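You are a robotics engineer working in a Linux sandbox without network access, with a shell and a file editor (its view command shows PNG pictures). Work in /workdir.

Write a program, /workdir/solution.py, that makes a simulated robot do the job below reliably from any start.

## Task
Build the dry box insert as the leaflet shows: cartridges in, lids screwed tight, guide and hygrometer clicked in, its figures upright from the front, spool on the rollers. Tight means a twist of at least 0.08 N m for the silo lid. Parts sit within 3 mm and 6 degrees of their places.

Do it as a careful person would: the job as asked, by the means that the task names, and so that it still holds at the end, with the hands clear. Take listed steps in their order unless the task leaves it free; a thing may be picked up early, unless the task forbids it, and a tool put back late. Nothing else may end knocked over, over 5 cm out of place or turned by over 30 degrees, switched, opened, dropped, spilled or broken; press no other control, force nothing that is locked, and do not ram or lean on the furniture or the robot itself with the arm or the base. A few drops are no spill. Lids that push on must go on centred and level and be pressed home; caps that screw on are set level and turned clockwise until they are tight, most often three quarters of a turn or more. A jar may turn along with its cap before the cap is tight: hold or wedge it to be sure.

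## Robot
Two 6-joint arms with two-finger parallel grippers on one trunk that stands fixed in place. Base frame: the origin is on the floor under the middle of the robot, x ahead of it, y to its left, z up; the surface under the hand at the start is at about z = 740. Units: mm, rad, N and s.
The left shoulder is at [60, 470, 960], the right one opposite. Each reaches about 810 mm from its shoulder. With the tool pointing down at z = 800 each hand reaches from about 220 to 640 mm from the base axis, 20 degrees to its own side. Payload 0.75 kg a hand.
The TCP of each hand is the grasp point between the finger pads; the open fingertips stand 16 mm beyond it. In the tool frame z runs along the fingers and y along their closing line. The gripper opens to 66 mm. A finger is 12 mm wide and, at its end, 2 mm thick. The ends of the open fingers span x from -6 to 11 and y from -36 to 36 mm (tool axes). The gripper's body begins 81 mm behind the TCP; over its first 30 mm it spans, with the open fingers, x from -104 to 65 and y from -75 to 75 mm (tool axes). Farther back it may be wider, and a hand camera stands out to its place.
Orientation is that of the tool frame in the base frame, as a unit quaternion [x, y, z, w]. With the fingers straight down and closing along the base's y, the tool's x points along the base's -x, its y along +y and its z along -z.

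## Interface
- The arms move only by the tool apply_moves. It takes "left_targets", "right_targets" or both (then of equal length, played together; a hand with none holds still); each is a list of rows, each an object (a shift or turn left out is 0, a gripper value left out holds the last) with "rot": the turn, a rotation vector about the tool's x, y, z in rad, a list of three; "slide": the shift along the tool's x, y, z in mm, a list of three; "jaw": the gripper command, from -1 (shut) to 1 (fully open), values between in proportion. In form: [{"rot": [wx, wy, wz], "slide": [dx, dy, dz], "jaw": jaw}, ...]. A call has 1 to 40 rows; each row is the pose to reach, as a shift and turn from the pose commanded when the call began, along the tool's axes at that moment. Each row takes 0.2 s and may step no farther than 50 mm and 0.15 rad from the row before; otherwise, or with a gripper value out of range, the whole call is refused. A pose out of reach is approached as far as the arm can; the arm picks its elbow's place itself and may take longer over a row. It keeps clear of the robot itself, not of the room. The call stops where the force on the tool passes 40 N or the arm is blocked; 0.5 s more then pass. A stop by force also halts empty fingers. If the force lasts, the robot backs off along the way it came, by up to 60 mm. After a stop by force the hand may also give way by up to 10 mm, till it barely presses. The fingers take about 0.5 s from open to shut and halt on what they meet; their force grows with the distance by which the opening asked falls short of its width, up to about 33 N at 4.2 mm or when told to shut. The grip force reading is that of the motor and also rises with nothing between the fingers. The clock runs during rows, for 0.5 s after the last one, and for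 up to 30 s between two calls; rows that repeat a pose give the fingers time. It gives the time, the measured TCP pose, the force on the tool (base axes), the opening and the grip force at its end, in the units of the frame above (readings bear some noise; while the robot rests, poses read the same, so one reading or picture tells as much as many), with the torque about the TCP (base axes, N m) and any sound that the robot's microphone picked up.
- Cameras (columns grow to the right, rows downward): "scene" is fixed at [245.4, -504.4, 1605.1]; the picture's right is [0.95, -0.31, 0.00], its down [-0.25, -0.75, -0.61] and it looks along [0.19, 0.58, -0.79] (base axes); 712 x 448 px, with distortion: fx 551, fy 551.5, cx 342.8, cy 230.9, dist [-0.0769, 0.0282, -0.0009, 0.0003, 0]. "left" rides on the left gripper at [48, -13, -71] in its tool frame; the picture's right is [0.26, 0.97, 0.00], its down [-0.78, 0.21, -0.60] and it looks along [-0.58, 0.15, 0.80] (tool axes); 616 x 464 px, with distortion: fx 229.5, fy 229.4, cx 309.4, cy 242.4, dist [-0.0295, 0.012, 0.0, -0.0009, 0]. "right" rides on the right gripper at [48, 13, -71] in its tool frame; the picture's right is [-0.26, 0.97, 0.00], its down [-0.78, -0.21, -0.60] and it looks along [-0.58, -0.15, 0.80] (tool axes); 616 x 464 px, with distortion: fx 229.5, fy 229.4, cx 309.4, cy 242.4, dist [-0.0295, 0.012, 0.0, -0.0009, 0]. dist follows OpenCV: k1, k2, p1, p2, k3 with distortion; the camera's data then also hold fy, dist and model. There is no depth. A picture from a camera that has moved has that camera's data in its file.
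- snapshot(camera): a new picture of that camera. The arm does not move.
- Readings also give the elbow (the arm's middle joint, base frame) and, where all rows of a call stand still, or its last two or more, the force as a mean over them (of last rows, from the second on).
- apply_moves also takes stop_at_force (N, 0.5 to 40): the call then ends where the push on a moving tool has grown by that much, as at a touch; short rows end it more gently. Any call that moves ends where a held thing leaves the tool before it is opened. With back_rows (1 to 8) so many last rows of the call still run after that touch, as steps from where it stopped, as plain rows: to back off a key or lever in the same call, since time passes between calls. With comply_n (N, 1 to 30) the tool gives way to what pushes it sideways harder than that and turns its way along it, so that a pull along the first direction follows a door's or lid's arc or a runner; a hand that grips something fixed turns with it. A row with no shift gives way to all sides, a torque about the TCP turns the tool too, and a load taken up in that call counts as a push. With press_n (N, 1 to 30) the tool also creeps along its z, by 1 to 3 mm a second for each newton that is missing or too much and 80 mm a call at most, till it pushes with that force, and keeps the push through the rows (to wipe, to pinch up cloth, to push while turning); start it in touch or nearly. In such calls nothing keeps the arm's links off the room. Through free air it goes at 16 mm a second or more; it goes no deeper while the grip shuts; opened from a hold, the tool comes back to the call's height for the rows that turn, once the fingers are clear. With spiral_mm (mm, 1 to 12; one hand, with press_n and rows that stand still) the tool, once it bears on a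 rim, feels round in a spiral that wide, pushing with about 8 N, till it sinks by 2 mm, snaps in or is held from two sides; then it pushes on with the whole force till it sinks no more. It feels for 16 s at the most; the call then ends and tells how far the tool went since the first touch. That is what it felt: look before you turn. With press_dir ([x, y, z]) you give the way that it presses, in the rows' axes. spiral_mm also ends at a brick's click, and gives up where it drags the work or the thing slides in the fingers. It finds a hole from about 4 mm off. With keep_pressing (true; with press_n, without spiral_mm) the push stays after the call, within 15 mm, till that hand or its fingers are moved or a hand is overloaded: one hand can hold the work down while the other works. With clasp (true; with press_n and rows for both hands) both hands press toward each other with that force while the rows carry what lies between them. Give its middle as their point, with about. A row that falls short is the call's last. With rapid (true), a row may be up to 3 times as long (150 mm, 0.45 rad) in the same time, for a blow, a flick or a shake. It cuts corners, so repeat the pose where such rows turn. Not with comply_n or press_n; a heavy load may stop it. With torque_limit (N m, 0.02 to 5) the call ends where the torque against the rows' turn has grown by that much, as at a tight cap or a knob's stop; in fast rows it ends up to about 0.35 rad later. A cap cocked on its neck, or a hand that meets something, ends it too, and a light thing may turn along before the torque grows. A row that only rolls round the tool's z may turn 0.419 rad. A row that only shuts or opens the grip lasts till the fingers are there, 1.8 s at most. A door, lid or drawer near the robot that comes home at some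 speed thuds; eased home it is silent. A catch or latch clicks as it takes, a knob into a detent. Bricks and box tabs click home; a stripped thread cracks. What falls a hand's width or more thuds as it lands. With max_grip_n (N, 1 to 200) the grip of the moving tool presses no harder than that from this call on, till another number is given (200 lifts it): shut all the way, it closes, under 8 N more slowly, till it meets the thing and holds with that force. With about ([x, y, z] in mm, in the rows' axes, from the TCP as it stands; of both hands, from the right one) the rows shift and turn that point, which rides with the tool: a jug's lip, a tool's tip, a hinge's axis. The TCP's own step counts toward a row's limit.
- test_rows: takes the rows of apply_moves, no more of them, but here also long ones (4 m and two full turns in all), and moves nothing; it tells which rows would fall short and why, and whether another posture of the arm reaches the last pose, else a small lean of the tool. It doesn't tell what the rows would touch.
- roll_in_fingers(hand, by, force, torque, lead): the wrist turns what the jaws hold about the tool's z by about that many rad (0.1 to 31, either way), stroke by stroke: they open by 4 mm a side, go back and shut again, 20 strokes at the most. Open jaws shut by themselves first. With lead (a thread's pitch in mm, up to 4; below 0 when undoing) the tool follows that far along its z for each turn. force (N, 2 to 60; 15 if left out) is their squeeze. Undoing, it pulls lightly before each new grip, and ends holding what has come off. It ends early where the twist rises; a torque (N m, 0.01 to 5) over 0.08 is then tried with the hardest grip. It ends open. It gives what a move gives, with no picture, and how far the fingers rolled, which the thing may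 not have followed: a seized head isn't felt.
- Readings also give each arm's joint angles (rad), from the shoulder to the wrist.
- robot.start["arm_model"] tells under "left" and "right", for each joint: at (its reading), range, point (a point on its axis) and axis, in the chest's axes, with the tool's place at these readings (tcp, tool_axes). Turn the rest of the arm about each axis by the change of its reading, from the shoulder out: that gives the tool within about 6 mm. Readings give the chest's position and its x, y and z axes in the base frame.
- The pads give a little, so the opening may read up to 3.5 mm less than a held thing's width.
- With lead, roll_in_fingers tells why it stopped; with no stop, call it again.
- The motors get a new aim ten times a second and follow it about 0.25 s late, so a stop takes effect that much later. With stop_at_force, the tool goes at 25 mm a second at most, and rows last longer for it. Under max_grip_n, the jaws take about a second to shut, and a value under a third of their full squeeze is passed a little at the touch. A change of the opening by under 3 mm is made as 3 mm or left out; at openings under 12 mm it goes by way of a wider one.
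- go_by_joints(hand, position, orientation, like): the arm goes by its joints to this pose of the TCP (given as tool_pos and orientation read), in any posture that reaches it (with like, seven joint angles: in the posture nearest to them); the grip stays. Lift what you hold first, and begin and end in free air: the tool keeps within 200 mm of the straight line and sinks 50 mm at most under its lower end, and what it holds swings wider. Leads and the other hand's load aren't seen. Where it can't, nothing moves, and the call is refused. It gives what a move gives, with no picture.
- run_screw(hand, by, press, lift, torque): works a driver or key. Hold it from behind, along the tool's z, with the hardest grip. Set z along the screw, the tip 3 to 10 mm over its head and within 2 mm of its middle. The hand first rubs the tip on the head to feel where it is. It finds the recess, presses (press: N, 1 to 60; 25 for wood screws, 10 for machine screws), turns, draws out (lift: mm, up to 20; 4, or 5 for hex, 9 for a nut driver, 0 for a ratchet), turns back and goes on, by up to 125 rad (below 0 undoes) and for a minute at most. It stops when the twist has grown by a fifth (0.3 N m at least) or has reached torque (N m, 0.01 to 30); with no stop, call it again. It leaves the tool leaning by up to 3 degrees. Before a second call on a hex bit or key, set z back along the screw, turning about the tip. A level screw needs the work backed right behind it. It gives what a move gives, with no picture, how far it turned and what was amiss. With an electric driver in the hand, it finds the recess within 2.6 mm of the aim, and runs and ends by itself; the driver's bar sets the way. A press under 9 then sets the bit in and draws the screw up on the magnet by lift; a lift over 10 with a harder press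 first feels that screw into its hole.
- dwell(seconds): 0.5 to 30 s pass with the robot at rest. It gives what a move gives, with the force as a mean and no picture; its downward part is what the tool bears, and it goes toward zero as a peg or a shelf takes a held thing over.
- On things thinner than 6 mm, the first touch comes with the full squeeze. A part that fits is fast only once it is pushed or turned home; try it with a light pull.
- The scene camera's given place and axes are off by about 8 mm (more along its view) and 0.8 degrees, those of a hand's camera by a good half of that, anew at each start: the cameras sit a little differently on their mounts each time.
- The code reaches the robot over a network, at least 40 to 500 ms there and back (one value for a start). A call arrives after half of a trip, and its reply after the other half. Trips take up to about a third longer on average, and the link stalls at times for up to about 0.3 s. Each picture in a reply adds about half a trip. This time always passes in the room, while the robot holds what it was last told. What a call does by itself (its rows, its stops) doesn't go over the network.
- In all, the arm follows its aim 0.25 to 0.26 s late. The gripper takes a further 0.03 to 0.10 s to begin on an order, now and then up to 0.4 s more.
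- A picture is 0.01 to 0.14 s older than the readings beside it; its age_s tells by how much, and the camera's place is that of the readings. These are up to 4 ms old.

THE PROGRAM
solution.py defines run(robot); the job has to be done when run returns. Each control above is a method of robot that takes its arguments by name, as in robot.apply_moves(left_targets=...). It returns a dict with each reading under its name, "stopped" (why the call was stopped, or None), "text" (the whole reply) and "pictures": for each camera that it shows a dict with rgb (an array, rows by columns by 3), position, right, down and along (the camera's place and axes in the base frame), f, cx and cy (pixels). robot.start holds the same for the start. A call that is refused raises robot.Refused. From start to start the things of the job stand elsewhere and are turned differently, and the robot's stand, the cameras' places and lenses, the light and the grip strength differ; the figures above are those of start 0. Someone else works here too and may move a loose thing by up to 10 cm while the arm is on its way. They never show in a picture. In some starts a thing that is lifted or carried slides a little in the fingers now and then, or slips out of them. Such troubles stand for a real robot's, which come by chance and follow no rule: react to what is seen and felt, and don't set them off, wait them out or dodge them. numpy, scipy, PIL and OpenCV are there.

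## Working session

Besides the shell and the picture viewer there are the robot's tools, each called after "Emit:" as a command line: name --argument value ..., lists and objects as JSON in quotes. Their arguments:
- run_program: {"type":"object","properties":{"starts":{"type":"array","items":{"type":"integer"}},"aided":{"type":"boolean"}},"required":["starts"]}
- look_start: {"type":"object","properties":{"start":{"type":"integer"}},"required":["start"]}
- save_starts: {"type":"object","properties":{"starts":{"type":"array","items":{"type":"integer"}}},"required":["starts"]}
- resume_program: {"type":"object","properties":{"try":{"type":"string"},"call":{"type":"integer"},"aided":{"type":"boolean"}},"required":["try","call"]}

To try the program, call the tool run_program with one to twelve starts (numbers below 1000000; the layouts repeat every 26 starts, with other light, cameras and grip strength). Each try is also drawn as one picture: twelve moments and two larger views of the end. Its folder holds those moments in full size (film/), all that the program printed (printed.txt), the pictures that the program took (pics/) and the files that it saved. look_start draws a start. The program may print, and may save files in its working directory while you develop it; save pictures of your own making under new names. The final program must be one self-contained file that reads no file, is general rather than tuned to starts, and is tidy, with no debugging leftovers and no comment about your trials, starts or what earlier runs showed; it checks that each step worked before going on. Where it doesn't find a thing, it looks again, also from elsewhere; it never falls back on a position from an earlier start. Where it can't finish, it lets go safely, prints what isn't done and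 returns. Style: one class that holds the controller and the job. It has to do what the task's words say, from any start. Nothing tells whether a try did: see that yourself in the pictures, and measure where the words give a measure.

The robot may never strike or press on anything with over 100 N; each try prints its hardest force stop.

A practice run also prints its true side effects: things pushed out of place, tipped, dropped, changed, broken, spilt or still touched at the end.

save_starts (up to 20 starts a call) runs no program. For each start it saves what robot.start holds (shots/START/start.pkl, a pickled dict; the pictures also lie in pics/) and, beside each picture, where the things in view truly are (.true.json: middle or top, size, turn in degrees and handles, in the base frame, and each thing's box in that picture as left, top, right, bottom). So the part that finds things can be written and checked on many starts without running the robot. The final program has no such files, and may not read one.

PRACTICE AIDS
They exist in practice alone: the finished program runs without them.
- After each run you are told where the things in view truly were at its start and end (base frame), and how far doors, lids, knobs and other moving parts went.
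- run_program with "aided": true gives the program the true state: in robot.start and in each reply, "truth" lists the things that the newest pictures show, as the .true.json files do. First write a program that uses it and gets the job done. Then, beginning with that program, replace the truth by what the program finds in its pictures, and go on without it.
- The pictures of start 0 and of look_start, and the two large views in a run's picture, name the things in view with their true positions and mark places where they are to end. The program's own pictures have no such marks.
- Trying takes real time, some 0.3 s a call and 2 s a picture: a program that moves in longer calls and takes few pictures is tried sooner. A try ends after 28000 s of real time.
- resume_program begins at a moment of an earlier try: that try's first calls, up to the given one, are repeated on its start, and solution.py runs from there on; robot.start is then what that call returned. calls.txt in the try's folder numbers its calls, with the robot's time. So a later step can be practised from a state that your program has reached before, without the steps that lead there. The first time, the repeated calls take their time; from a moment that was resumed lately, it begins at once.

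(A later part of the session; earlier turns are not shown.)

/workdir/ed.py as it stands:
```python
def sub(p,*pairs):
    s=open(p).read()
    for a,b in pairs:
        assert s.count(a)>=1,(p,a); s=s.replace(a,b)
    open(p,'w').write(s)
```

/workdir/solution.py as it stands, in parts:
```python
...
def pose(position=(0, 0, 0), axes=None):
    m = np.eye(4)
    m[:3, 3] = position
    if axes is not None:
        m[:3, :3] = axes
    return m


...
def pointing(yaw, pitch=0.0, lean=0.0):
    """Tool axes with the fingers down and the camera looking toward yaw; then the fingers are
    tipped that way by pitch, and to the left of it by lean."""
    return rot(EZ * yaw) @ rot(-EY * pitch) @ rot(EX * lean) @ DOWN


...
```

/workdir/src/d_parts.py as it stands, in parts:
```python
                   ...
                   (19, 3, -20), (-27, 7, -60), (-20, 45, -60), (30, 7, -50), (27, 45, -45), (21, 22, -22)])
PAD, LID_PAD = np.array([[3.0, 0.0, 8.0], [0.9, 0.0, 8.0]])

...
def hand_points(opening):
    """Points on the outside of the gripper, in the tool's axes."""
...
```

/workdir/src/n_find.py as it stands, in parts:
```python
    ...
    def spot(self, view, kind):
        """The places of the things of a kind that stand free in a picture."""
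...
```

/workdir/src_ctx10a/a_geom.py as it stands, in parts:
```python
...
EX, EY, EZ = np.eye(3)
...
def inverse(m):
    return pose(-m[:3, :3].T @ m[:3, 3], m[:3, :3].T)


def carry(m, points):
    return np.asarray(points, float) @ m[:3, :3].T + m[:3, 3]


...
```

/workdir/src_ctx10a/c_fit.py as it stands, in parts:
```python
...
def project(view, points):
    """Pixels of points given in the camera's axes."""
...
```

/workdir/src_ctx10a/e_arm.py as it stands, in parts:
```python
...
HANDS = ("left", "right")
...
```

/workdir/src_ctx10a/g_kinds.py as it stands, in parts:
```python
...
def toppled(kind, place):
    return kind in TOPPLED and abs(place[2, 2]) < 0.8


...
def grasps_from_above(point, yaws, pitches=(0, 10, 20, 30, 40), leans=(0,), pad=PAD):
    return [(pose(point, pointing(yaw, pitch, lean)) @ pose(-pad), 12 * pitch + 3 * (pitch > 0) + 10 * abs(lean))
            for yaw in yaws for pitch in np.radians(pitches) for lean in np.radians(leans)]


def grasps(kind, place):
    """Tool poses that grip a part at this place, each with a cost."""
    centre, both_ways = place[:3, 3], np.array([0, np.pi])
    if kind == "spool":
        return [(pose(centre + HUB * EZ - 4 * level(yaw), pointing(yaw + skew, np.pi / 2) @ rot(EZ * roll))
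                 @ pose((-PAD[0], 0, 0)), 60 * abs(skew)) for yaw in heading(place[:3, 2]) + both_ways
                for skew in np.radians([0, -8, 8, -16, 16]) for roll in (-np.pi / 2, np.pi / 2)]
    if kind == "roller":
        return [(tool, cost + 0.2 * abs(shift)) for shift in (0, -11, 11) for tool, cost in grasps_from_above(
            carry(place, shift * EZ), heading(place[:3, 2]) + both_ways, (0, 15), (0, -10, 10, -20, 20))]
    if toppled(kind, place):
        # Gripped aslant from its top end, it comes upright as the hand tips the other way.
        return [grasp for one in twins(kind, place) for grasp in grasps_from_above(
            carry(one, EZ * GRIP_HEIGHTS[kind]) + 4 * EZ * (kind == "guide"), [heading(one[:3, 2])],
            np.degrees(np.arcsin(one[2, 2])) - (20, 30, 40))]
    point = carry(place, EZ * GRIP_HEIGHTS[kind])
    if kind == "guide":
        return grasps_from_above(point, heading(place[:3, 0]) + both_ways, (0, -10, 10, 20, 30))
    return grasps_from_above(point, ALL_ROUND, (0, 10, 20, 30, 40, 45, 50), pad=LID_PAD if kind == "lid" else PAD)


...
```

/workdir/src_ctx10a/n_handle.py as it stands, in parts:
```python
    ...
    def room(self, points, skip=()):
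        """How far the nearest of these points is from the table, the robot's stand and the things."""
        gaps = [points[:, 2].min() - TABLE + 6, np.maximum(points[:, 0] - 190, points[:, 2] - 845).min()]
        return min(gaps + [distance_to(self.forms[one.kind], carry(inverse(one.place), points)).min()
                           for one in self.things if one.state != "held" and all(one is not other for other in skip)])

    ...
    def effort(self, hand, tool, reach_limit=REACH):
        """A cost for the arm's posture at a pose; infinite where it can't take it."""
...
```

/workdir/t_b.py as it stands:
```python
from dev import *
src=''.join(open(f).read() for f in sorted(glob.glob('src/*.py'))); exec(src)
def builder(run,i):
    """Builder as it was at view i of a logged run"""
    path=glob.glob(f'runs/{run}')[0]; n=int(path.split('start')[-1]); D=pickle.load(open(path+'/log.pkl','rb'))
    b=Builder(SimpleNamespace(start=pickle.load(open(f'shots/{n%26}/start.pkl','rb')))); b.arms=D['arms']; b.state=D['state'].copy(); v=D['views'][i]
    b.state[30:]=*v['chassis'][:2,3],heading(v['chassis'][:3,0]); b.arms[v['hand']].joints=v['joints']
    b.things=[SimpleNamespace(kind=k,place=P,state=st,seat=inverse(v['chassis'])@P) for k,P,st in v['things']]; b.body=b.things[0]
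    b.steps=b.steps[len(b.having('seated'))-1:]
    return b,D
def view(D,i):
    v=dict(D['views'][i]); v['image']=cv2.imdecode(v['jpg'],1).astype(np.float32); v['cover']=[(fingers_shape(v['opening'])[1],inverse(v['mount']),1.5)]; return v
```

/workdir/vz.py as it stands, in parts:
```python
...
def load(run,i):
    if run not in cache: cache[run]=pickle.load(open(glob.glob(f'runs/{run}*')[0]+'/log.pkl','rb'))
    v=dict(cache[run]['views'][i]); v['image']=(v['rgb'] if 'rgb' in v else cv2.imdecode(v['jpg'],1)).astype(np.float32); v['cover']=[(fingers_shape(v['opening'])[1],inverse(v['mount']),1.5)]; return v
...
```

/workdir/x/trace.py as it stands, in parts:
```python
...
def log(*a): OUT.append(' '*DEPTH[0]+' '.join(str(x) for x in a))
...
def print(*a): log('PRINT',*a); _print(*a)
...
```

```bash
cd /workdir && cat > t_g3.py <<'E'
from t_b import *
np.set_printoptions(precision=2,suppress=True)
for run in sys.argv[1:]:
    D=pickle.load(open(glob.glob(f'runs/{run}')[0]+'/log.pkl','rb')); V=D['views']; kind='guide'
    idx=[i for i,v in enumerate(V) if any(k==kind and st=='loose' and toppled(k,P) for k,P,st in v['things'])]
    print(run,len(V),idx)
    ims=[]
    for i,v in enumerate(V):
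        for t in v['truth']:
            if t['name']=='filament guide' and t['tilt']>45 and not v['held'] and len(ims)<4:
                p=carry(inverse(v['cam']),np.array(t['centre'])); px=project(v,p)
                if 0<p[2] and np.linalg.norm(p)<450 and 30<px[0]<586 and 30<px[1]<434:
                    b,_=builder(run,i); b.setbacks=1; b.things=[o for o in b.things if o.kind!=kind]; w=view(D,i); b.camera=lambda view:view['cam']
                    S=b.spot(w,kind); ims.append(i); print('  view',i,'d',np.linalg.norm(p).round(),[(carry(s,41*EZ).round(),s[:3,2],'N' if abs(s[2,1])>.7 else 'B') for s in S],t['centre'])
                    for s in S:
                        th=SimpleNamespace(kind=kind,place=s,state='loose'); b.things.append(th)
                        for h in HANDS:
                            print('    ',h,[(round(b.effort(h,g),0),round(b.room(np.vstack([carry(g,hand_points(40)-k*EZ) for k in (0,15,40)]),[th]),1)) for g,c in grasps(kind,s)])
E
python3 t_g3.py 037_start150 037_start151 037_start152 037_start161 2>&1 | sed 's/np.float64//g;s/array//g' | cut -c1-200
```

```text
037_start150 87 []
  view 82 d 329.0 [(([291., 151., 744.]), ([-0.7 , -0.71, -0.05]), 'N')] [286.0, 157.0, 750.0]
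     left [((1.0), (-33.2)), ((1.0), (-46.5)), ((1.0), (-56.8))]
     right [((4.0), (-33.2)), ((3.0), (-46.5)), ((8.0), (-56.8))]
  view 83 d 348.0 [(([290., 150., 745.]), ([-0.71, -0.7 , -0.04]), 'N')] [286.0, 157.0, 750.0]
     left [((1.0), (-35.1)), ((1.0), (-47.6)), ((1.0), (-58.8))]
     right [((4.0), (-35.1)), ((3.0), (-47.6)), ((8.0), (-58.8))]
  view 84 d 348.0 [(([291., 151., 746.]), ([-0.71, -0.7 , -0.04]), 'N')] [286.0, 157.0, 750.0]
     left [((1.0), (-34.4)), ((1.0), (-46.9)), ((1.0), (-58.1))]
     right [((4.0), (-34.4)), ((3.0), (-46.9)), ((8.0), (-58.1))]
  view 85 d 348.0 [(([290., 150., 744.]), ([-0.71, -0.71, -0.04]), 'N')] [286.0, 157.0, 750.0]
     left [((1.0), (-35.1)), ((1.0), (-47.6)), ((1.0), (-58.8))]
     right [((4.0), (-35.1)), ((3.0), (-47.6)), ((8.0), (-58.8))]
037_start151 82 []
  view 77 d 384.0 [(([556., 240., 739.]), ([ 0.73,  0.68, -0.01]), 'B')] [540.0, 241.0, 755.0]
     left [((5.0), (0.1)), (inf, (-0.0)), (inf, (-1.0))]
     right [(inf, (0.1)), (inf, (-0.0)), (inf, (-1.0))]
  view 78 d 417.0 [(([543., 238., 750.]), ([-0.76, -0.64,  0.05]), 'N')] [540.0, 241.0, 755.0]
     left [((2.0), (-0.8)), ((2.0), (-0.9)), ((2.0), (-0.8))]
     right [(inf, (-0.8)), (inf, (-0.9)), (inf, (-0.8))]
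  view 79 d 417.0 [(([558., 235., 737.]), ([ 0.76,  0.64, -0.07]), 'B')] [540.0, 241.0, 755.0]
     left [(inf, (-3.1)), (inf, (-3.1)), (inf, (-3.9))]
     right [(inf, (-3.1)), (inf, (-3.1)), (inf, (-3.9))]
  view 80 d 418.0 [(([549., 240., 747.]), ([ 0.74,  0.67, -0.05]), 'N')] [540.0, 241.0, 755.0]
     left [((4.0), (-3.4)), (inf, (-4.3)), (inf, (-5.1))]
     right [(inf, (-3.4)), (inf, (-4.3)), (inf, (-5.1))]
037_start152 81 [77, 80]
  view 74 d 367.0 [(([468., 188., 747.]), ([-0.3 ,  0.95, -0.06]), 'N')] [458.0, 194.0, 751.0]
     left [((3.0), (0.3)), ((5.0), (0.4)), ((5.0), (0.6))]
     right [(inf, (0.3)), (inf, (0.4)), (inf, (0.6))]
  view 75 d 384.0 [(([470., 183., 747.]), ([ 0.36, -0.93, -0.06]), 'N'), (([470., 183., 747.]), ([ 0.36, -0.93, -0.06]), 'N')] [458.0, 194.0, 751.0]
     left [((4.0), (-2.4)), (inf, (-4.7)), (inf, (-15.6))]
     right [(inf, (-2.4)), (inf, (-4.7)), (inf, (-15.6))]
     left [((4.0), (-2.4)), (inf, (-4.7)), (inf, (-15.5))]
     right [(inf, (-2.4)), (inf, (-4.7)), (inf, (-15.5))]
  view 76 d 384.0 [(([470., 183., 747.]), ([ 0.34, -0.94, -0.03]), 'N'), (([469., 183., 748.]), ([ 0.34, -0.94, -0.04]), 'N')] [458.0, 194.0, 751.0]
     left [((3.0), (0.2)), (inf, (-3.2)), (inf, (-12.5))]
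     right [(inf, (0.2)), (inf, (-3.2)), (inf, (-12.5))]
     left [((3.0), (-0.1)), (inf, (-3.6)), (inf, (-12.5))]
     right [(inf, (-0.1)), (inf, (-3.6)), (inf, (-12.5))]
  view 77 d 168.0 [(([463., 186., 749.]), ([ 0.32, -0.95, -0.01]), 'B')] [458.0, 194.0, 751.0]
     left [((3.0), (1.5)), (inf, (1.3)), (inf, (-2.2))]
     right [(inf, (1.5)), (inf, (1.3)), (inf, (-2.2))]
037_start161 97 []
  view 92 d 333.0 [(([319., 160., 741.]), ([-1.  ,  0.02,  0.  ]), 'B')] [320.0, 163.0, 747.0]
     left [((6.0), (-24.5)), ((5.0), (-42.5)), ((4.0), (-59.1))]
     right [(inf, (-24.5)), (inf, (-42.5)), (inf, (-59.1))]
  view 93 d 354.0 [(([320., 157., 739.]), ([-1.  , -0.03, -0.05]), 'B')] [320.0, 163.0, 747.0]
     left [((5.0), (-30.6)), ((3.0), (-48.1)), ((4.0), (-60.5))]
     right [(inf, (-30.6)), (inf, (-48.1)), (inf, (-60.5))]
  view 94 d 353.0 [(([320., 156., 737.]), ([-1.  , -0.06, -0.08]), 'B')] [320.0, 163.0, 747.0]
     left [((4.0), (-37.4)), ((3.0), (-51.8)), ((4.0), (-67.3))]
     right [(inf, (-37.4)), (inf, (-51.8)), (inf, (-67.3))]
  view 95 d 353.0 [(([319., 157., 739.]), ([-1.  , -0.02, -0.03]), 'B')] [320.0, 163.0, 747.0]
     left [((5.0), (-28.5)), ((4.0), (-47.0)), ((4.0), (-59.8))]
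     right [(inf, (-28.5)), (inf, (-47.0)), (inf, (-59.8))]
```

```bash
cd /workdir && cat t_slide4.py; python3 t_slide4.py 2>&1 | cut -c1-200 | tail -70
```

```text
import sys,glob,re,numpy as np
H={'cartridge':50,'lid':18,'hygrometer':18,'guide':58}
for d in sorted(glob.glob('runs/02[2-9]*')+glob.glob('runs/03[014-9]*')+glob.glob('runs/04*')):
    if len(sys.argv)>1 and d[5:8]<sys.argv[1]: continue
    try: L=open(d+'/trace.txt').read().splitlines()
    except OSError: continue
    Hc=46 if '46.0, "lid"' in open(d+'/solution.py').read() else 50; H['cartridge']=Hc
    out=[]; n=0; kind=None
    for l in L:
        s=l.strip()
        if s.startswith('PICK'): kind=s.split()[2].split('@')[0]; n+=1; last=None
        if 'left the tool' in s: out.append('%d:%s OUT'%(n,kind))
        m=re.match(r'see_load v(\d+) -> (\w+) \S+ \[(.*?)\] tilt (\S+)',s)
        if m and kind:
            p=np.array(m[3].split(),float); t=np.radians(float(m[4]))
            if kind in H: z=(p+H[kind]*np.array([np.sin(t),0,-np.cos(t)]))[2]-{'cartridge':6.6,'lid':7.7,'hygrometer':8.2,'guide':7}[kind]
            elif kind=='roller': z=p[2]-8
            else: z=(p[2]-3.6)
            if z-(last or 0)>3.8: out.append('%d:%s %.1f%s'%(n,kind,z-(last or 0),'' if last is None else '(late)'))
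            last=z if last is not None or abs(z)>3.8 else z
    if out: print(d[5:],out)
022_start39 ['2:roller 4.9']
022_start40 ['8:guide 4.4']
022_start44 ['3:cartridge 3.8']
022_start45 ['1:roller 7.2']
022_start47 ['9:spool 5.4']
022_start50 ['1:roller 10.9']
022_start51 ['1:roller 11.9']
023_start52 ['2:roller 4.7']
024_start65 ['4:cartridge 4.0']
025_start70 ['5:cartridge 12.1']
025_start73 ['10:spool 7.2']
026_start73 ['8:hygrometer 4.2']
026_start76 ['1:roller 10.0']
026_start99 ['1:roller 6.6', '9:spool 5.7']
027_start125 ['9:guide 5.0', '10:spool 7.0']
027_start74 ['4:cartridge 5.6']
029_start87 ['3:cartridge 8.3']
029_start91 ['3:cartridge 4.3']
029_start92 ['7:hygrometer 4.5']
030_start107 ['4:cartridge 5.4']
031_start151 ['9:spool 6.1']
031_start177 ['5:cartridge 4.0', '7:lid 5.8']
034_start117 ['3:cartridge 4.7']
034_start131 ['2:roller 6.9', '4:cartridge 4.0']
034_start133 ['1:roller OUT', '2:roller 5.6']
034_start135 ['3:cartridge 10.6']
034_start136 ['4:cartridge 5.8']
034_start137 ['8:hygrometer 4.7']
034_start139 ['5:cartridge 4.0']
036_start144 ['1:roller 7.4']
037_start153 ['6:cartridge 10.0']
037_start156 ['2:roller OUT']
037_start157 ['7:lid 5.3']
037_start159 ['5:cartridge 3.8', '10:guide 17.9(late)']
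```

```bash
cd /workdir && python3 - <<'E'
from ed import sub
sub('src/d_parts.py',
('''PAD, LID_PAD = np.array([[3.0, 0.0, 8.0], [0.9, 0.0, 8.0]])''','''PAD, LID_PAD, ROLLER_PAD = np.array([[3.0, 0.0, 8.0], [0.9, 0.0, 8.0], [3.0, 0.0, 4.0]])'''))
sub('src/g_kinds.py',
('''    return [(pose(point, pointing(yaw, pitch, lean)) @ pose(-pad), 12 * pitch + 3 * (pitch > 0) + 10 * abs(lean))
''','''    """Tool poses, each with a cost, that grip at a point. A leaning hand grips less deep, to spare its lower finger."""
    return [(pose(point, pointing(yaw, pitch, lean)) @ pose(-pad - 12 * abs(lean) * EZ),
             12 * pitch + 3 * (pitch > 0) + 10 * abs(lean))
'''),
('''(0, 15), (0, -10, 10, -20, 20))]''','''(0, 15), (0, -10, 10, -20, 20), ROLLER_PAD)]'''))
E
sed -i 's/elif kind==.roller.: z=p\[2\]-8/elif kind=="roller": z=p[2]-(4 if "ROLLER_PAD" in open(d+"\/solution.py").read() else 8)/' t_slide4.py
python3 build.py && python3 t_lint.py; cat t_plan.py | head -40; python3 build.py x/trace.py
```

```text
1899 lines
unused def run
unused def __init__
from t_b import *
from an_lay import layout
exec(open('x/trace.py').read().split('def log(')[0].split('NAMES=')[0]); NAMES={'insert chassis':'chassis','spool roller':'roller','desiccant cartridge':'cartridge','sample spool':'spool','silo lid':'lid','hygrometer':'hygrometer','filament guide':'guide'}
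exec('def true_things'+open('x/trace.py').read().split('def true_things')[1].split('def log(')[0])
def fake(n):
    b=Builder(SimpleNamespace(start=pickle.load(open(f'shots/{n}/start.pkl','rb'))))
    for k,P,t in true_things([t for L in layout(n).values() for t in L]):
        if k=='chassis': b.put_chassis(P,1,1)
        else: b.things.append(SimpleNamespace(kind=k,place=P,state='loose'))
    b.holders=[(*t.place[:2,3],48) for t in b.things if t.kind in KINDS and KINDS[t.kind].perch]
    return b
def stand(b):
    out=''
    for _ in range(6):
        way=b.plan_way()
        if len(way)<2: break
        c=b.choose_handle(way)
        if c is None: return out+' NOHANDLE'
        g=min(chassis_gaps(way[:len(c[3])],b.discs()))
        b.put_chassis(c[3][-1],1,1); out+=' |%s%.0f p%.0f %d/%d g%.0f>%d,%d,%d'%(c[0][0],c[1][0,3],np.degrees(np.arccos(-c[1][2,2])),len(c[3]),len(way),g,*b.state[30:32],np.degrees(wrap(b.state[32])))
    return out
if __name__=='__main__':
  for n in [int(a) for a in sys.argv[1:]] or range(26):
    b=fake(n); t0=time.time(); out='%d'%n+stand(b)
    while b.steps:
        kind,seat=b.steps[0]; h=KINDS[kind].hand
        if b.spare(kind,seat,b.chassis())<0: out+=stand(b)
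        b.steps=b.steps[1:]; opts=sorted([(*b.choose_grasp(h,t,b.chassis()@seat),t) for t in b.having('loose',kind)],key=lambda o:o[0])
        if not opts: out+=' %s?'%kind[0]; continue
        c,g,t=opts[0]
        if g is not None: out+=' %s%.0f'%(kind[0],c if kind=='spool' else np.degrees(np.arccos(-g[2,2])))
        else: out+=' %s:%s'%(kind[0],'stage' if b.choose_grasp(h,t)[1] is not None else 'NONE')
        t.state='seated'; t.seat=seat; b.place_seated()
    print(out,'%.0fs'%(time.time()-t0),flush=True)
1999 lines
```

```bash
cd /workdir && time (for n in $(seq 0 25); do echo $n; done | xargs -P 6 -n 5 python3 t_plan.py | sort -n | cut -c1-220)
```

```text
0 |r96 p0 16/16 g29>375,-12,-39 r10 r20 c0 c40 l0 l0 h20 g10 s7 30s
1 |r-96 p0 8/8 g26>370,-20,-37 r0 r20 c0 c0 l0 l0 h45 g10 s7 39s
2 |r96 p0 8/8 g31>385,-33,-26 r20 r20 c0 c10 l0 l:stage h20 g10 s16 29s
3 |r99 p20 17/18 g7>400,-16,-41 |l-96 p0 2/2 g35>385,-16,-31 r10 r20 c0 c10 l0 l:stage h40 g10 s11 32s
4 |r96 p0 13/13 g19>362,-2,-39 r10 r20 c0 c20 l0 l:stage h20 g10 s7 29s
5 |r96 p0 16/16 g26>368,-28,-39 r20 r20 c0 c0 l0 l:stage h20 g10 s7 40s
6 |r96 p0 11/11 g25>377,-25,-28 r10 r20 c0 c0 l0 l0 h30 g10 s9 37s
7 |l-96 p0 4/4 g29>380,-17,-29 r20 r20 c0 c0 l0 l:stage h30 g10 s6 33s
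8 |r-96 p0 12/12 g32>380,-24,-33 r20 r20 c0 c0 l0 l0 h20 g10 s7 36s
9 |l-96 p0 7/7 g21>363,-8,-39 r10 r20 c0 c0 l:stage l:stage h50 g10 s8 28s
10 |l-98 p10 13/13 g24>370,-22,-38 r10 r20 c0 c0 l:stage l:stage h0 g10 s6 41s
11 |r96 p0 21/21 g19>359,-2,-47 r10 r20 c0 c0 l0 l0 h30 g10 |r40 p10 2/2 g27>374,-2,-36 s7 45s
12 |r96 p0 17/17 g23>380,-21,-34 r20 r20 c0 c0 l0 l0 h20 g10 s12 40s
13 |l-96 p0 13/13 g27>360,-41,-46 r20 r20 c0 c10 l0 l:stage h20 g10 |r40 p10 2/2 g27>375,-26,-36 s7 32s
14 |r-97 p10 12/12 g30>372,-16,-39 r20 r20 c0 c0 l0 l0 h30 g10 s7 24s
15 |r96 p0 17/17 g26>376,-27,-34 r20 r20 c0 c0 l0 l0 h30 g10 s11 45s
16 |r96 p0 19/19 g22>373,-32,-29 r20 r20 c0 c0 l0 l0 h30 g10 s6 36s
17 |r-97 p10 12/12 g23>387,-17,-33 r20 r20 c0 c0 l0 l:stage h40 g10 s11 33s
18 |l-96 p0 13/13 g10>384,-15,-33 r20 r20 c0 c0 l0 l0 h30 g10 s7 35s
19 |r-98 p10 13/13 g29>383,-19,-39 r20 r20 c0 c0 l0 l0 h20 g10 s9 30s
20 |r-98 p10 13/13 g22>376,-34,-26 r20 r20 c0 c0 l0 l0 h20 g10 s8 45s
21 |r-96 p0 6/6 g11>383,-32,-21 r20 r25 c0 c20 l0 l0 h30 g10 s28 32s
22 |r96 p0 7/7 g22>367,-19,-39 r0 r20 c0 c0 l0 l0 h10 g10 s7 38s
23 |r98 p10 15/15 g27>369,-20,-39 r20 r20 c0 c10 l0 l0 h20 g10 s7 33s
24 |l-40 p0 19/19 g27>382,-11,-33 r10 r20 c0 c0 l0 l:stage h30 g10 s7 29s
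25 |l-98 p10 11/11 g22>377,-13,-24 r20 r20 c0 c0 l0 l:stage h20 g10 s6 43s
real	3m3.366s
user	5m58.213s
sys	0m2.490s
```

Emit:
run_program --starts '[162,163,164,165,166,167,168,169,170,171,172,173]' --aided true

```text
start 162: the program ran to its end; ended at 689 s after 304 calls; force stops 0; side effects: none; picture: runs/038_start162/film.png
truly, at the start (base frame, mm): insert chassis middle [488.0, 6.0, 762.0], turned -129.0 degrees; spool roller middle [556.0, 322.0, 760.0], turned 24.0 degrees; spool roller middle [579.0, 272.0, 760.0], turned 24.0 degrees; desiccant cartridge middle [450.0, -218.0, 767.0], turned -89.0 degrees; desiccant cartridge middle [506.0, -298.0, 767.0], turned -88.0 degrees; sample spool middle [717.0, 240.0, 815.0], turned -83.0 degrees; silo lid middle [533.0, -194.0, 754.0], turned -62.0 degrees; silo lid middle [583.0, -292.0, 754.0], turned -80.0 degrees; hygrometer middle [688.0, -233.0, 750.0], turned -79.0 degrees; filament guide middle [535.0, 370.0, 785.0], turned -66.0 degrees; roller rest middle [559.0, 317.0, 750.0], turned -66.0 degrees
truly, at the end (base frame, mm): insert chassis middle [328.0, -31.0, 762.0], turned -41.0 degrees; spool roller middle [330.0, 4.0, 762.0], turned -131.0 degrees; spool roller middle [391.0, -48.0, 762.0], turned 49.0 degrees; sample spool middle [360.0, -22.0, 832.0], turned 139.0 degrees; silo lid middle [435.0, -87.0, 790.0], turned -152.0 degrees; silo lid middle [285.0, 43.0, 790.0], turned 69.0 degrees; filament guide middle [250.0, 73.0, 786.0], turned -41.0 degrees; roller rest middle [558.0, 319.0, 750.0], turned -65.0 degrees
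The insert is built.

start 163: the program ran to its end; ended at 725 s after 330 calls; force stops 0; side effects: none; picture: runs/038_start163/film.png
truly, at the start (base frame, mm): insert chassis middle [366.0, 13.0, 762.0], turned -29.0 degrees; spool roller middle [428.0, 308.0, 760.0], turned -2.0 degrees; spool roller middle [426.0, 253.0, 760.0], turned -2.0 degrees; desiccant cartridge middle [417.0, -193.0, 767.0], turned -106.0 degrees; desiccant cartridge middle [489.0, -229.0, 767.0], turned -76.0 degrees; sample spool middle [641.0, 314.0, 815.0], turned -98.0 degrees; silo lid middle [563.0, -184.0, 754.0], turned -64.0 degrees; silo lid middle [662.0, -282.0, 754.0], turned 139.0 degrees; hygrometer middle [623.0, -102.0, 750.0], turned 34.0 degrees; filament guide middle [429.0, 360.0, 785.0], turned -92.0 degrees; roller rest middle [427.0, 302.0, 750.0], turned -92.0 degrees
truly, at the end (base frame, mm): insert chassis middle [349.0, -28.0, 762.0], turned -29.0 degrees; spool roller middle [343.0, 7.0, 762.0], turned -119.0 degrees; spool roller middle [414.0, -33.0, 762.0], turned -119.0 degrees; sample spool middle [378.0, -13.0, 832.0], turned 151.0 degrees; silo lid middle [292.0, 35.0, 790.0], turned 86.0 degrees; silo lid middle [465.0, -61.0, 790.0], turned 155.0 degrees; hygrometer middle [345.0, -72.0, 755.0], turned -29.0 degrees; filament guide middle [251.0, 58.0, 786.0], turned -28.0 degrees; roller rest middle [427.0, 304.0, 750.0], turned -92.0 degrees
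The insert is built.

start 164: the program ran to its end; ended at 663 s after 303 calls; force stops 0; side effects: none; picture: runs/038_start164/film.png
truly, at the start (base frame, mm): insert chassis middle [535.0, -41.0, 762.0], turned 16.0 degrees; spool roller middle [376.0, 238.0, 760.0], turned -21.0 degrees; spool roller middle [357.0, 186.0, 760.0], turned -21.0 degrees; desiccant cartridge middle [462.0, -261.0, 767.0], turned -121.0 degrees; desiccant cartridge middle [402.0, -230.0, 767.0], turned -109.0 degrees; sample spool middle [605.0, 293.0, 815.0], turned -94.0 degrees; silo lid middle [581.0, -199.0, 754.0], turned -102.0 degrees; silo lid middle [593.0, -291.0, 754.0], turned -93.0 degrees; hygrometer middle [666.0, -243.0, 750.0], turned -63.0 degrees; filament guide middle [395.0, 287.0, 785.0], turned -111.0 degrees; roller rest middle [374.0, 232.0, 750.0], turned -111.0 degrees; spool chock middle [605.0, 293.0, 752.0], turned -94.0 degrees
truly, at the end (base frame, mm): insert chassis middle [348.0, -33.0, 762.0], turned -33.0 degrees; spool roller middle [344.0, 2.0, 762.0], turned -123.0 degrees; sample spool middle [378.0, -21.0, 832.0], turned 147.0 degrees; silo lid middle [295.0, 33.0, 790.0], turned 61.0 degrees; filament guide middle [256.0, 59.0, 786.0], turned -33.0 degrees; roller rest middle [375.0, 234.0, 750.0], turned -111.0 degrees; spool chock middle [603.0, 293.0, 752.0], turned -94.0 degrees
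The insert is built.

start 165: the program ran to its end; ended at 714 s after 349 calls; force stops 0; side effects: none; picture: runs/038_start165/film.png
truly, at the start (base frame, mm): insert chassis middle [370.0, 14.0, 762.0], turned -99.0 degrees; spool roller middle [470.0, 306.0, 760.0], turned 23.0 degrees; spool roller middle [492.0, 256.0, 760.0], turned 23.0 degrees; desiccant cartridge middle [522.0, -136.0, 767.0], turned -76.0 degrees; desiccant cartridge middle [477.0, -259.0, 767.0], turned -92.0 degrees; sample spool middle [617.0, 222.0, 815.0], turned -92.0 degrees; silo lid middle [601.0, -210.0, 754.0], turned 10.0 degrees; silo lid middle [680.0, -198.0, 754.0], turned 177.0 degrees; hygrometer middle [672.0, -120.0, 750.0], turned -72.0 degrees; filament guide middle [450.0, 354.0, 785.0], turned -67.0 degrees; roller rest middle [473.0, 301.0, 750.0], turned -67.0 degrees; spool chock middle [617.0, 222.0, 752.0], turned -92.0 degrees
truly, at the end (base frame, mm): insert chassis middle [347.0, -36.0, 762.0], turned -32.0 degrees; spool roller middle [343.0, -2.0, 762.0], turned 58.0 degrees; spool roller middle [411.0, -45.0, 762.0], turned 58.0 degrees; sample spool middle [377.0, -23.0, 832.0], turned 148.0 degrees; silo lid middle [293.0, 29.0, 790.0], turned -112.0 degrees; silo lid middle [461.0, -76.0, 790.0], turned 176.0 degrees; hygrometer middle [341.0, -81.0, 755.0], turned -31.0 degrees; filament guide middle [253.0, 54.0, 786.0], turned -32.0 degrees; roller rest middle [471.0, 303.0, 750.0], turned -67.0 degrees
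The insert is built.

start 166: the program ran to its end; ended at 635 s after 347 calls; force stops 0; side effects: none; picture: runs/038_start166/film.png
truly, at the start (base frame, mm): insert chassis middle [528.0, -32.0, 762.0], turned -8.0 degrees; spool roller middle [411.0, 173.0, 760.0], turned 17.0 degrees; spool roller middle [440.0, 123.0, 760.0], turned 19.0 degrees; desiccant cartridge middle [489.0, -287.0, 767.0], turned -117.0 degrees; desiccant cartridge middle [415.0, -302.0, 767.0], turned -111.0 degrees; sample spool middle [624.0, 230.0, 815.0], turned -123.0 degrees; silo lid middle [638.0, -314.0, 754.0], turned -102.0 degrees; silo lid middle [691.0, -391.0, 754.0], turned -62.0 degrees; hygrometer middle [599.0, -235.0, 750.0], turned -61.0 degrees; filament guide middle [396.0, 223.0, 785.0], turned -73.0 degrees; roller rest middle [412.0, 168.0, 750.0], turned -73.0 degrees; spool chock middle [624.0, 230.0, 752.0], turned -123.0 degrees
truly, at the end (base frame, mm): insert chassis middle [353.0, -37.0, 762.0], turned -29.0 degrees; spool roller middle [347.0, -3.0, 762.0], turned -119.0 degrees; spool roller middle [417.0, -42.0, 762.0], turned -119.0 degrees; sample spool middle [382.0, -22.0, 832.0], turned 151.0 degrees; silo lid middle [296.0, 26.0, 790.0], turned 165.0 degrees; hygrometer middle [349.0, -81.0, 755.0], turned -29.0 degrees; filament guide middle [255.0, 49.0, 786.0], turned -29.0 degrees; roller rest middle [411.0, 169.0, 750.0], turned -73.0 degrees
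The insert is built.

start 167: the program ran to its end; ended at 728 s after 342 calls; force stops 0; side effects: none; picture: runs/038_start167/film.png
truly, at the start (base frame, mm): insert chassis middle [536.0, 27.0, 762.0], turned -167.0 degrees; spool roller middle [420.0, 265.0, 760.0], turned 13.0 degrees; spool roller middle [432.0, 211.0, 760.0], turned 13.0 degrees; desiccant cartridge middle [477.0, -111.0, 767.0], turned -58.0 degrees; desiccant cartridge middle [372.0, -140.0, 767.0], turned -81.0 degrees; sample spool middle [616.0, 279.0, 815.0], turned -101.0 degrees; silo lid middle [472.0, -202.0, 754.0], turned -95.0 degrees; silo lid middle [528.0, -298.0, 754.0], turned -59.0 degrees; hygrometer middle [698.0, -214.0, 750.0], turned 47.0 degrees; filament guide middle [409.0, 316.0, 785.0], turned -77.0 degrees; roller rest middle [421.0, 259.0, 750.0], turned -77.0 degrees
truly, at the end (base frame, mm): insert chassis middle [350.0, -40.0, 762.0], turned -32.0 degrees; filament guide middle [256.0, 51.0, 786.0], turned -31.0 degrees; roller rest middle [420.0, 264.0, 750.0], turned -78.0 degrees
The insert is built.

start 168: the program ran to its end; ended at 928 s after 403 calls; force stops 0; side effects: none; picture: runs/038_start168/film.png
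truly, at the start (base frame, mm): insert chassis middle [536.0, -56.0, 762.0], turned 176.0 degrees; spool roller middle [400.0, 168.0, 760.0], turned 24.0 degrees; spool roller middle [422.0, 117.0, 760.0], turned 24.0 degrees; desiccant cartridge middle [565.0, -177.0, 767.0], turned -63.0 degrees; desiccant cartridge middle [443.0, -298.0, 767.0], turned 63.0 degrees; sample spool middle [612.0, 237.0, 815.0], turned -53.0 degrees; silo lid middle [539.0, -264.0, 754.0], turned 78.0 degrees; silo lid middle [625.0, -383.0, 754.0], turned -116.0 degrees; hygrometer middle [635.0, -196.0, 750.0], turned -91.0 degrees; filament guide middle [378.0, 215.0, 785.0], turned -66.0 degrees; roller rest middle [402.0, 162.0, 750.0], turned -66.0 degrees
truly, at the end (base frame, mm): insert chassis middle [336.0, -56.0, 762.0], turned -31.0 degrees; spool roller middle [331.0, -22.0, 762.0], turned -121.0 degrees; spool roller middle [400.0, -64.0, 762.0], turned -121.0 degrees; sample spool middle [366.0, -42.0, 832.0], turned 149.0 degrees; silo lid middle [281.0, 9.0, 790.0], turned -130.0 degrees; silo lid middle [450.0, -94.0, 790.0], turned -77.0 degrees; filament guide middle [241.0, 33.0, 786.0], turned -31.0 degrees; roller rest middle [401.0, 164.0, 750.0], turned -65.0 degrees
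Setback: the lid can't be brought over its seat.
Setback: the lid can't be brought over its seat.
The insert is built.

start 169: the program ran to its end; ended at 717 s after 334 calls; force stops 0; side effects: none; picture: runs/038_start169/film.png
truly, at the start (base frame, mm): insert chassis middle [417.0, 109.0, 762.0], turned -166.0 degrees; spool roller middle [460.0, 346.0, 760.0], turned -36.0 degrees; spool roller middle [428.0, 301.0, 760.0], turned -36.0 degrees; desiccant cartridge middle [464.0, -23.0, 767.0], turned 1.0 degrees; desiccant cartridge middle [466.0, -223.0, 767.0], turned -89.0 degrees; sample spool middle [601.0, 322.0, 815.0], turned -91.0 degrees; silo lid middle [634.0, -144.0, 754.0], turned -93.0 degrees; silo lid middle [530.0, -199.0, 754.0], turned -49.0 degrees; hygrometer middle [560.0, -87.0, 750.0], turned -63.0 degrees; filament guide middle [490.0, 389.0, 785.0], turned -126.0 degrees; roller rest middle [456.0, 341.0, 750.0], turned -126.0 degrees; spool chock middle [601.0, 322.0, 752.0], turned -91.0 degrees
truly, at the end (base frame, mm): insert chassis middle [345.0, -60.0, 762.0], turned -31.0 degrees; spool roller middle [340.0, -26.0, 762.0], turned -121.0 degrees; spool roller middle [410.0, -68.0, 762.0], turned -121.0 degrees; sample spool middle [375.0, -47.0, 832.0], turned 149.0 degrees; silo lid middle [460.0, -98.0, 790.0], turned -104.0 degrees; silo lid middle [290.0, 4.0, 790.0], turned 103.0 degrees; hygrometer middle [340.0, -105.0, 755.0], turned -31.0 degrees; filament guide middle [250.0, 29.0, 786.0], turned 149.0 degrees; roller rest middle [458.0, 344.0, 750.0], turned -126.0 degrees; spool chock middle [600.0, 322.0, 752.0], turned -91.0 degrees
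The insert is built.

start 170: the program ran to its end; ended at 655 s after 311 calls; force stops 0; side effects: none; picture: runs/038_start170/film.png
truly, at the start (base frame, mm): insert chassis middle [527.0, 32.0, 762.0], turned 71.0 degrees; spool roller middle [433.0, 326.0, 760.0], turned 21.0 degrees; spool roller middle [453.0, 275.0, 760.0], turned 21.0 degrees; desiccant cartridge middle [382.0, -165.0, 767.0], turned -64.0 degrees; desiccant cartridge middle [442.0, -268.0, 767.0], turned -166.0 degrees; sample spool middle [692.0, 284.0, 815.0], turned -100.0 degrees; silo lid middle [577.0, -197.0, 754.0], turned -92.0 degrees; silo lid middle [536.0, -307.0, 754.0], turned 88.0 degrees; hygrometer middle [698.0, -253.0, 750.0], turned -93.0 degrees; filament guide middle [414.0, 375.0, 785.0], turned -69.0 degrees; roller rest middle [435.0, 321.0, 750.0], turned -69.0 degrees
truly, at the end (base frame, mm): insert chassis middle [336.0, -21.0, 762.0], turned -44.0 degrees; spool roller middle [339.0, 14.0, 762.0], turned -134.0 degrees; spool roller middle [397.0, -42.0, 762.0], turned 46.0 degrees; sample spool middle [368.0, -14.0, 832.0], turned 136.0 degrees; silo lid middle [439.0, -83.0, 790.0], turned 167.0 degrees; silo lid middle [297.0, 54.0, 790.0], turned -126.0 degrees; hygrometer middle [321.0, -63.0, 755.0], turned -44.0 degrees; filament guide middle [263.0, 87.0, 786.0], turned -44.0 degrees; roller rest middle [433.0, 323.0, 750.0], turned -68.0 degrees
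The insert is built.

start 171: the program ran to its end; ended at 731 s after 302 calls; force stops 0; side effects: none; picture: runs/038_start171/film.png
truly, at the start (base frame, mm): insert chassis middle [536.0, -36.0, 762.0], turned 166.0 degrees; spool roller middle [400.0, 296.0, 760.0], turned 3.0 degrees; spool roller middle [409.0, 210.0, 757.0], turned 142.0 degrees; desiccant cartridge middle [435.0, -222.0, 767.0], turned -54.0 degrees; desiccant cartridge middle [494.0, -204.0, 767.0], turned 97.0 degrees; sample spool middle [617.0, 326.0, 815.0], turned -56.0 degrees; silo lid middle [580.0, -198.0, 754.0], turned -87.0 degrees; silo lid middle [553.0, -336.0, 754.0], turned -92.0 degrees; hygrometer middle [679.0, -243.0, 750.0], turned -89.0 degrees; filament guide middle [397.0, 348.0, 785.0], turned -87.0 degrees; roller rest middle [400.0, 291.0, 750.0], turned -87.0 degrees
truly, at the end (base frame, mm): insert chassis middle [345.0, -40.0, 762.0], turned -32.0 degrees; spool roller middle [341.0, -5.0, 762.0], turned -122.0 degrees; spool roller middle [409.0, -48.0, 762.0], turned 58.0 degrees; sample spool middle [374.0, -27.0, 832.0], turned 148.0 degrees; silo lid middle [458.0, -80.0, 790.0], turned -177.0 degrees; silo lid middle [291.0, 26.0, 790.0], turned 60.0 degrees; filament guide middle [251.0, 51.0, 786.0], turned -31.0 degrees; roller rest middle [400.0, 296.0, 750.0], turned -87.0 degrees; spool chock middle [617.0, 325.0, 752.0], turned -56.0 degrees
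The insert is built.

start 172: the program ran to its end; ended at 596 s after 304 calls; force stops 0; side effects: none; picture: runs/038_start172/film.png
truly, at the start (base frame, mm): insert chassis middle [527.0, -140.0, 762.0], turned 180.0 degrees; spool roller middle [350.0, 160.0, 760.0], turned 40.0 degrees; spool roller middle [385.0, 118.0, 760.0], turned 40.0 degrees; desiccant cartridge middle [417.0, -249.0, 767.0], turned -74.0 degrees; desiccant cartridge middle [470.0, -264.0, 767.0], turned -71.0 degrees; sample spool middle [698.0, 121.0, 815.0], turned -118.0 degrees; silo lid middle [547.0, -261.0, 754.0], turned -95.0 degrees; silo lid middle [482.0, -349.0, 754.0], turned -153.0 degrees; hygrometer middle [695.0, -266.0, 750.0], turned -74.0 degrees; filament guide middle [317.0, 200.0, 785.0], turned -50.0 degrees; roller rest middle [354.0, 156.0, 750.0], turned -50.0 degrees; spool chock middle [698.0, 121.0, 752.0], turned -118.0 degrees
truly, at the end (base frame, mm): insert chassis middle [339.0, -45.0, 762.0], turned -33.0 degrees; spool roller middle [404.0, -54.0, 762.0], turned 57.0 degrees; sample spool middle [369.0, -33.0, 832.0], turned 147.0 degrees; silo lid middle [453.0, -86.0, 790.0], turned -172.0 degrees
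The insert is built.

start 173: the program ran to its end; ended at 225 s after 144 calls; force stops 0; side effects: none; picture: runs/038_start173/film.png
truly, at the start (base frame, mm): insert chassis middle [548.0, -5.0, 762.0], turned 26.0 degrees; spool roller middle [382.0, 238.0, 760.0], turned 7.0 degrees; spool roller middle [389.0, 183.0, 760.0], turned 7.0 degrees; desiccant cartridge middle [433.0, -218.0, 767.0], turned -80.0 degrees; desiccant cartridge middle [505.0, -231.0, 767.0], turned -3.0 degrees; sample spool middle [622.0, 211.0, 815.0], turned -71.0 degrees; silo lid middle [601.0, -224.0, 754.0], turned -164.0 degrees; silo lid middle [477.0, -323.0, 754.0], turned -125.0 degrees; hygrometer middle [729.0, -242.0, 750.0], turned 153.0 degrees; filament guide middle [376.0, 289.0, 785.0], turned -83.0 degrees; roller rest middle [383.0, 232.0, 750.0], turned -83.0 degrees; spool chock middle [622.0, 211.0, 752.0], turned -71.0 degrees
truly, at the end (base frame, mm): insert chassis middle [342.0, -40.0, 762.0], turned -33.0 degrees; spool roller middle [405.0, -49.0, 762.0], turned 57.0 degrees; spool roller middle [364.0, 47.0, 755.0], turned -23.0 degrees; desiccant cartridge middle [433.0, -218.0, 767.0], turned -80.0 degrees; desiccant cartridge middle [505.0, -231.0, 767.0], turned -3.0 degrees; sample spool middle [622.0, 211.0, 815.0], turned -71.0 degrees; silo lid middle [601.0, -224.0, 754.0], turned -164.0 degrees; silo lid middle [477.0, -323.0, 754.0], turned -125.0 degrees; hygrometer middle [729.0, -242.0, 750.0], turned 153.0 degrees; filament guide middle [375.0, 293.0, 785.0], turned -83.0 degrees; roller rest middle [382.0, 235.0, 750.0], turned -83.0 degrees
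Setback: the roller has slipped out of the fingers.
Setback: the roller has slipped out of the fingers.
Setback: no roller is to be had.
Setback: no roller is to be had.
Setback: no roller is to be had.
Setback: no roller is to be had.
Setback: no roller is to be had.
Setback: no roller is to be had.
Not done: roller, cartridge, cartridge, lid, lid, hygrometer, guide, spool.
```

```bash
cd /workdir; python3 t_slide4.py 038; sed 's/  */ /g' runs/038_start173/trace.txt | grep -n "" | sed -n '/BUILD/,$p' | cut -c1-210 | head -90
```

```text
038_start163 ['1:roller 4.2', '2:roller 4.9']
038_start164 ['1:roller 3.9', '2:roller 5.2']
038_start165 ['1:roller 5.0', '2:roller 4.9']
038_start166 ['2:roller 4.8']
038_start167 ['2:roller 4.5']
038_start168 ['1:roller 6.3', '2:roller 3.9']
038_start169 ['1:roller 5.0', '2:roller 5.1']
038_start170 ['4:cartridge 12.5']
038_start171 ['2:roller 5.4']
038_start172 ['1:roller 4.9', '2:roller 5.1']
038_start173 ['1:roller OUT', '2:roller OUT']
30:BUILD roller [40. 0. 22.] #53 t93
31: PICK left roller@[392. 188. 760.] [395. 185. 767.] #53 t93
32: see v21 roller@[392. 188. 760.] -> True 0.80/115 
33: see v22 roller@[395. 194. 760.] -> True 0.84/119 
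34: see v23 roller@[395. 194. 761.] 2.00 0.03 -> True 0.73/100 
35: pick -> True open 20.7 pitch 20
36: HOVER left [40. 0. 22.] #63 t111
37: SAID stopped in row 11 (left hand): the held thing left the tool; the commanded pose is now the measured one
38:PRINT Setback: the roller has slipped out of the fingers.
39:RECOVER #64 t115
40: FAR left [ 0.8 -1.6 9.2] at [400. 134. 900.]
41: LOSE left roller@[397. 138. 797.] #66 t118
42: see v24 guide@[376. 295. 744.] 10 -> True 0.53/42 
43: survey v24 -> None 0.81/148 spool@[626. 217. 815.] guide@[376. 300. 744.] roller@[387. 249. 760.] lid@[ 494. -313. 740.] cartridge@[ 520. -220. 740.] cartridge@[ 447. -209. 740.] hygrometer@[ 746. -227. 740
44: lose -> False 
45:BUILD roller [40. 0. 22.] #71 t127
46: PICK left roller@[387. 249. 760.] [390. 246. 767.] #71 t127
47: see v25 roller@[387. 249. 760.] -> True 0.88/121 
48: see v26 roller@[386. 250. 760.] -> True 0.87/124 
49: see v27 roller@[386. 250. 760.] 2.00 0.03 -> True 0.73/102 
50: pick -> True open 20.7 pitch 20
51: HOVER left [40. 0. 22.] #80 t137
52: SAID stopped in row 9 (left hand): the held thing left the tool; the commanded pose is now the measured one
53:PRINT Setback: the roller has slipped out of the fingers.
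54:RECOVER #81 t140
55: FAR left [ 1.7 -1.8 8.3] at [393. 200. 900.]
56: LOSE left roller@[391. 201. 793.] #83 t143
57: survey v28 -> None 0.76/137 spool@[626. 217. 815.] guide@[379. 300. 744.] lid@[ 494. -313. 740.] cartridge@[ 520. -220. 740.] cartridge@[ 447. -209. 740.] hygrometer@[ 746. -227. 740.] lid@[ 617. -211. 740.
58: lose -> False 
59:BUILD roller [40. 0. 22.] #88 t151
60: PICK left roller@[393. 236. 763.] [395. 232. 770.] #88 t151
61: see v29 roller@[393. 236. 763.] -> True 0.79/117 
62: see v30 roller@[393. 237. 764.] -> True 0.74/111 
63: see v31 roller@[393. 237. 763.] 2.00 0.03 -> True 0.55/84 
64: pick -> True open 20.7 pitch 20
65: HOVER left [40. 0. 22.] #97 t161
66: see_load v32 -> True 0.53/61 [2.4 0.1 7.6] tilt 82.0
67: see_chassis v32 -> True 0.87/348 [-0. 0.5 0.1]
68: see_load v33 -> True 0.59/67 [2.5 0.2 7.6] tilt 82.1
69: see_chassis v33 -> True 0.82/234 [ 0.1 -0. -0. ]
70: lower left [40. 0. 22.] 9 -> True [ 1.4 -2.3 12.7] F[-0. 0. 4.]
71: lower left [40. 0. 22.] 0 -> True [ 0.1 0.7 -0.7] F[-3. 4. 6.]
72: SITS left roller@[416. -40. 761.] [40. 0. 22.] 0 #105 t174
73: see_chassis v34 -> True 0.82/431 [-0.2 0.6 -0. ]
74: see v34 roller@[416. -40. 762.] 3 0.10 (3 0.04) -> True 0.95/131 [40. 0. 22.]
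75: sits -> True TRUE[39.2 -0.2 22. ] y90 t140 TRUE[-47.4 57.9 15. ] y10 t16
76:BUILD roller [-40. 0. 22.] #106 t174
77:PRINT Setback: no roller is to be had.
78:RECOVER #106 t174
79:BUILD roller [-40. 0. 22.] #110 t179
80: survey v35 -> None 0.88/271 spool@[630. 224. 815.] guide@[377. 302. 744.] lid@[ 494. -313. 740.] cartridge@[ 520. -220. 740.] cartridge@[ 447. -209. 740.] hygrometer@[ 746. -227. 740.] lid@[ 617. -211. 740.
81:PRINT Setback: no roller is to be had.
82:RECOVER #112 t183
83:BUILD roller [-40. 0. 22.] #116 t190
84: survey v36 -> None 0.90/313 spool@[631. 223. 815.] guide@[377. 301. 744.] lid@[ 494. -313. 740.] cartridge@[ 520. -220. 740.] cartridge@[ 447. -209. 740.] hygrometer@[ 746. -227. 740.] lid@[ 617. -211. 740.
85:PRINT Setback: no roller is to be had.
86:RECOVER #118 t191
87:BUILD roller [-40. 0. 22.] #122 t198
88: survey v37 -> None 0.89/313 spool@[631. 223. 815.] guide@[377. 302. 744.] lid@[ 494. -313. 740.] cartridge@[ 520. -220. 740.] cartridge@[ 447. -209. 740.] hygrometer@[ 746. -227. 740.] lid@[ 617. -211. 740.
89:PRINT Setback: no roller is to be had.
90:RECOVER #124 t199
91:BUILD roller [-40. 0. 22.] #128 t206
92: survey v38 -> None 0.90/312 spool@[631. 224. 815.] guide@[378. 302. 744.] lid@[ 494. -313. 740.] cartridge@[ 520. -220. 740.] cartridge@[ 447. -209. 740.] hygrometer@[ 746. -227. 740.] lid@[ 617. -211. 740.
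93:PRINT Setback: no roller is to be had.
94:RECOVER #130 t207
95:BUILD roller [-40. 0. 22.] #134 t214
96: survey v39 -> None 0.89/310 spool@[631. 224. 815.] guide@[377. 302. 744.] lid@[ 494. -313. 740.] cartridge@[ 520. -220. 740.] cartridge@[ 447. -209. 740.] hygrometer@[ 746. -227. 740.] lid@[ 617. -211. 740.
97:PRINT Setback: no roller is to be had.
98:RECOVER #136 t215
99:PRINT Not done: roller, cartridge, cartridge, lid, lid, hygrometer, guide, spool.
100:END roller TRUE[39.2 -0.2 22. ] y90 t140 TRUE[-47.4 57.9 15. ] y10 t16
101:END cartridge 
102:END lid 
103:END hygrometer 
104:END guide 
105:END spool 
```

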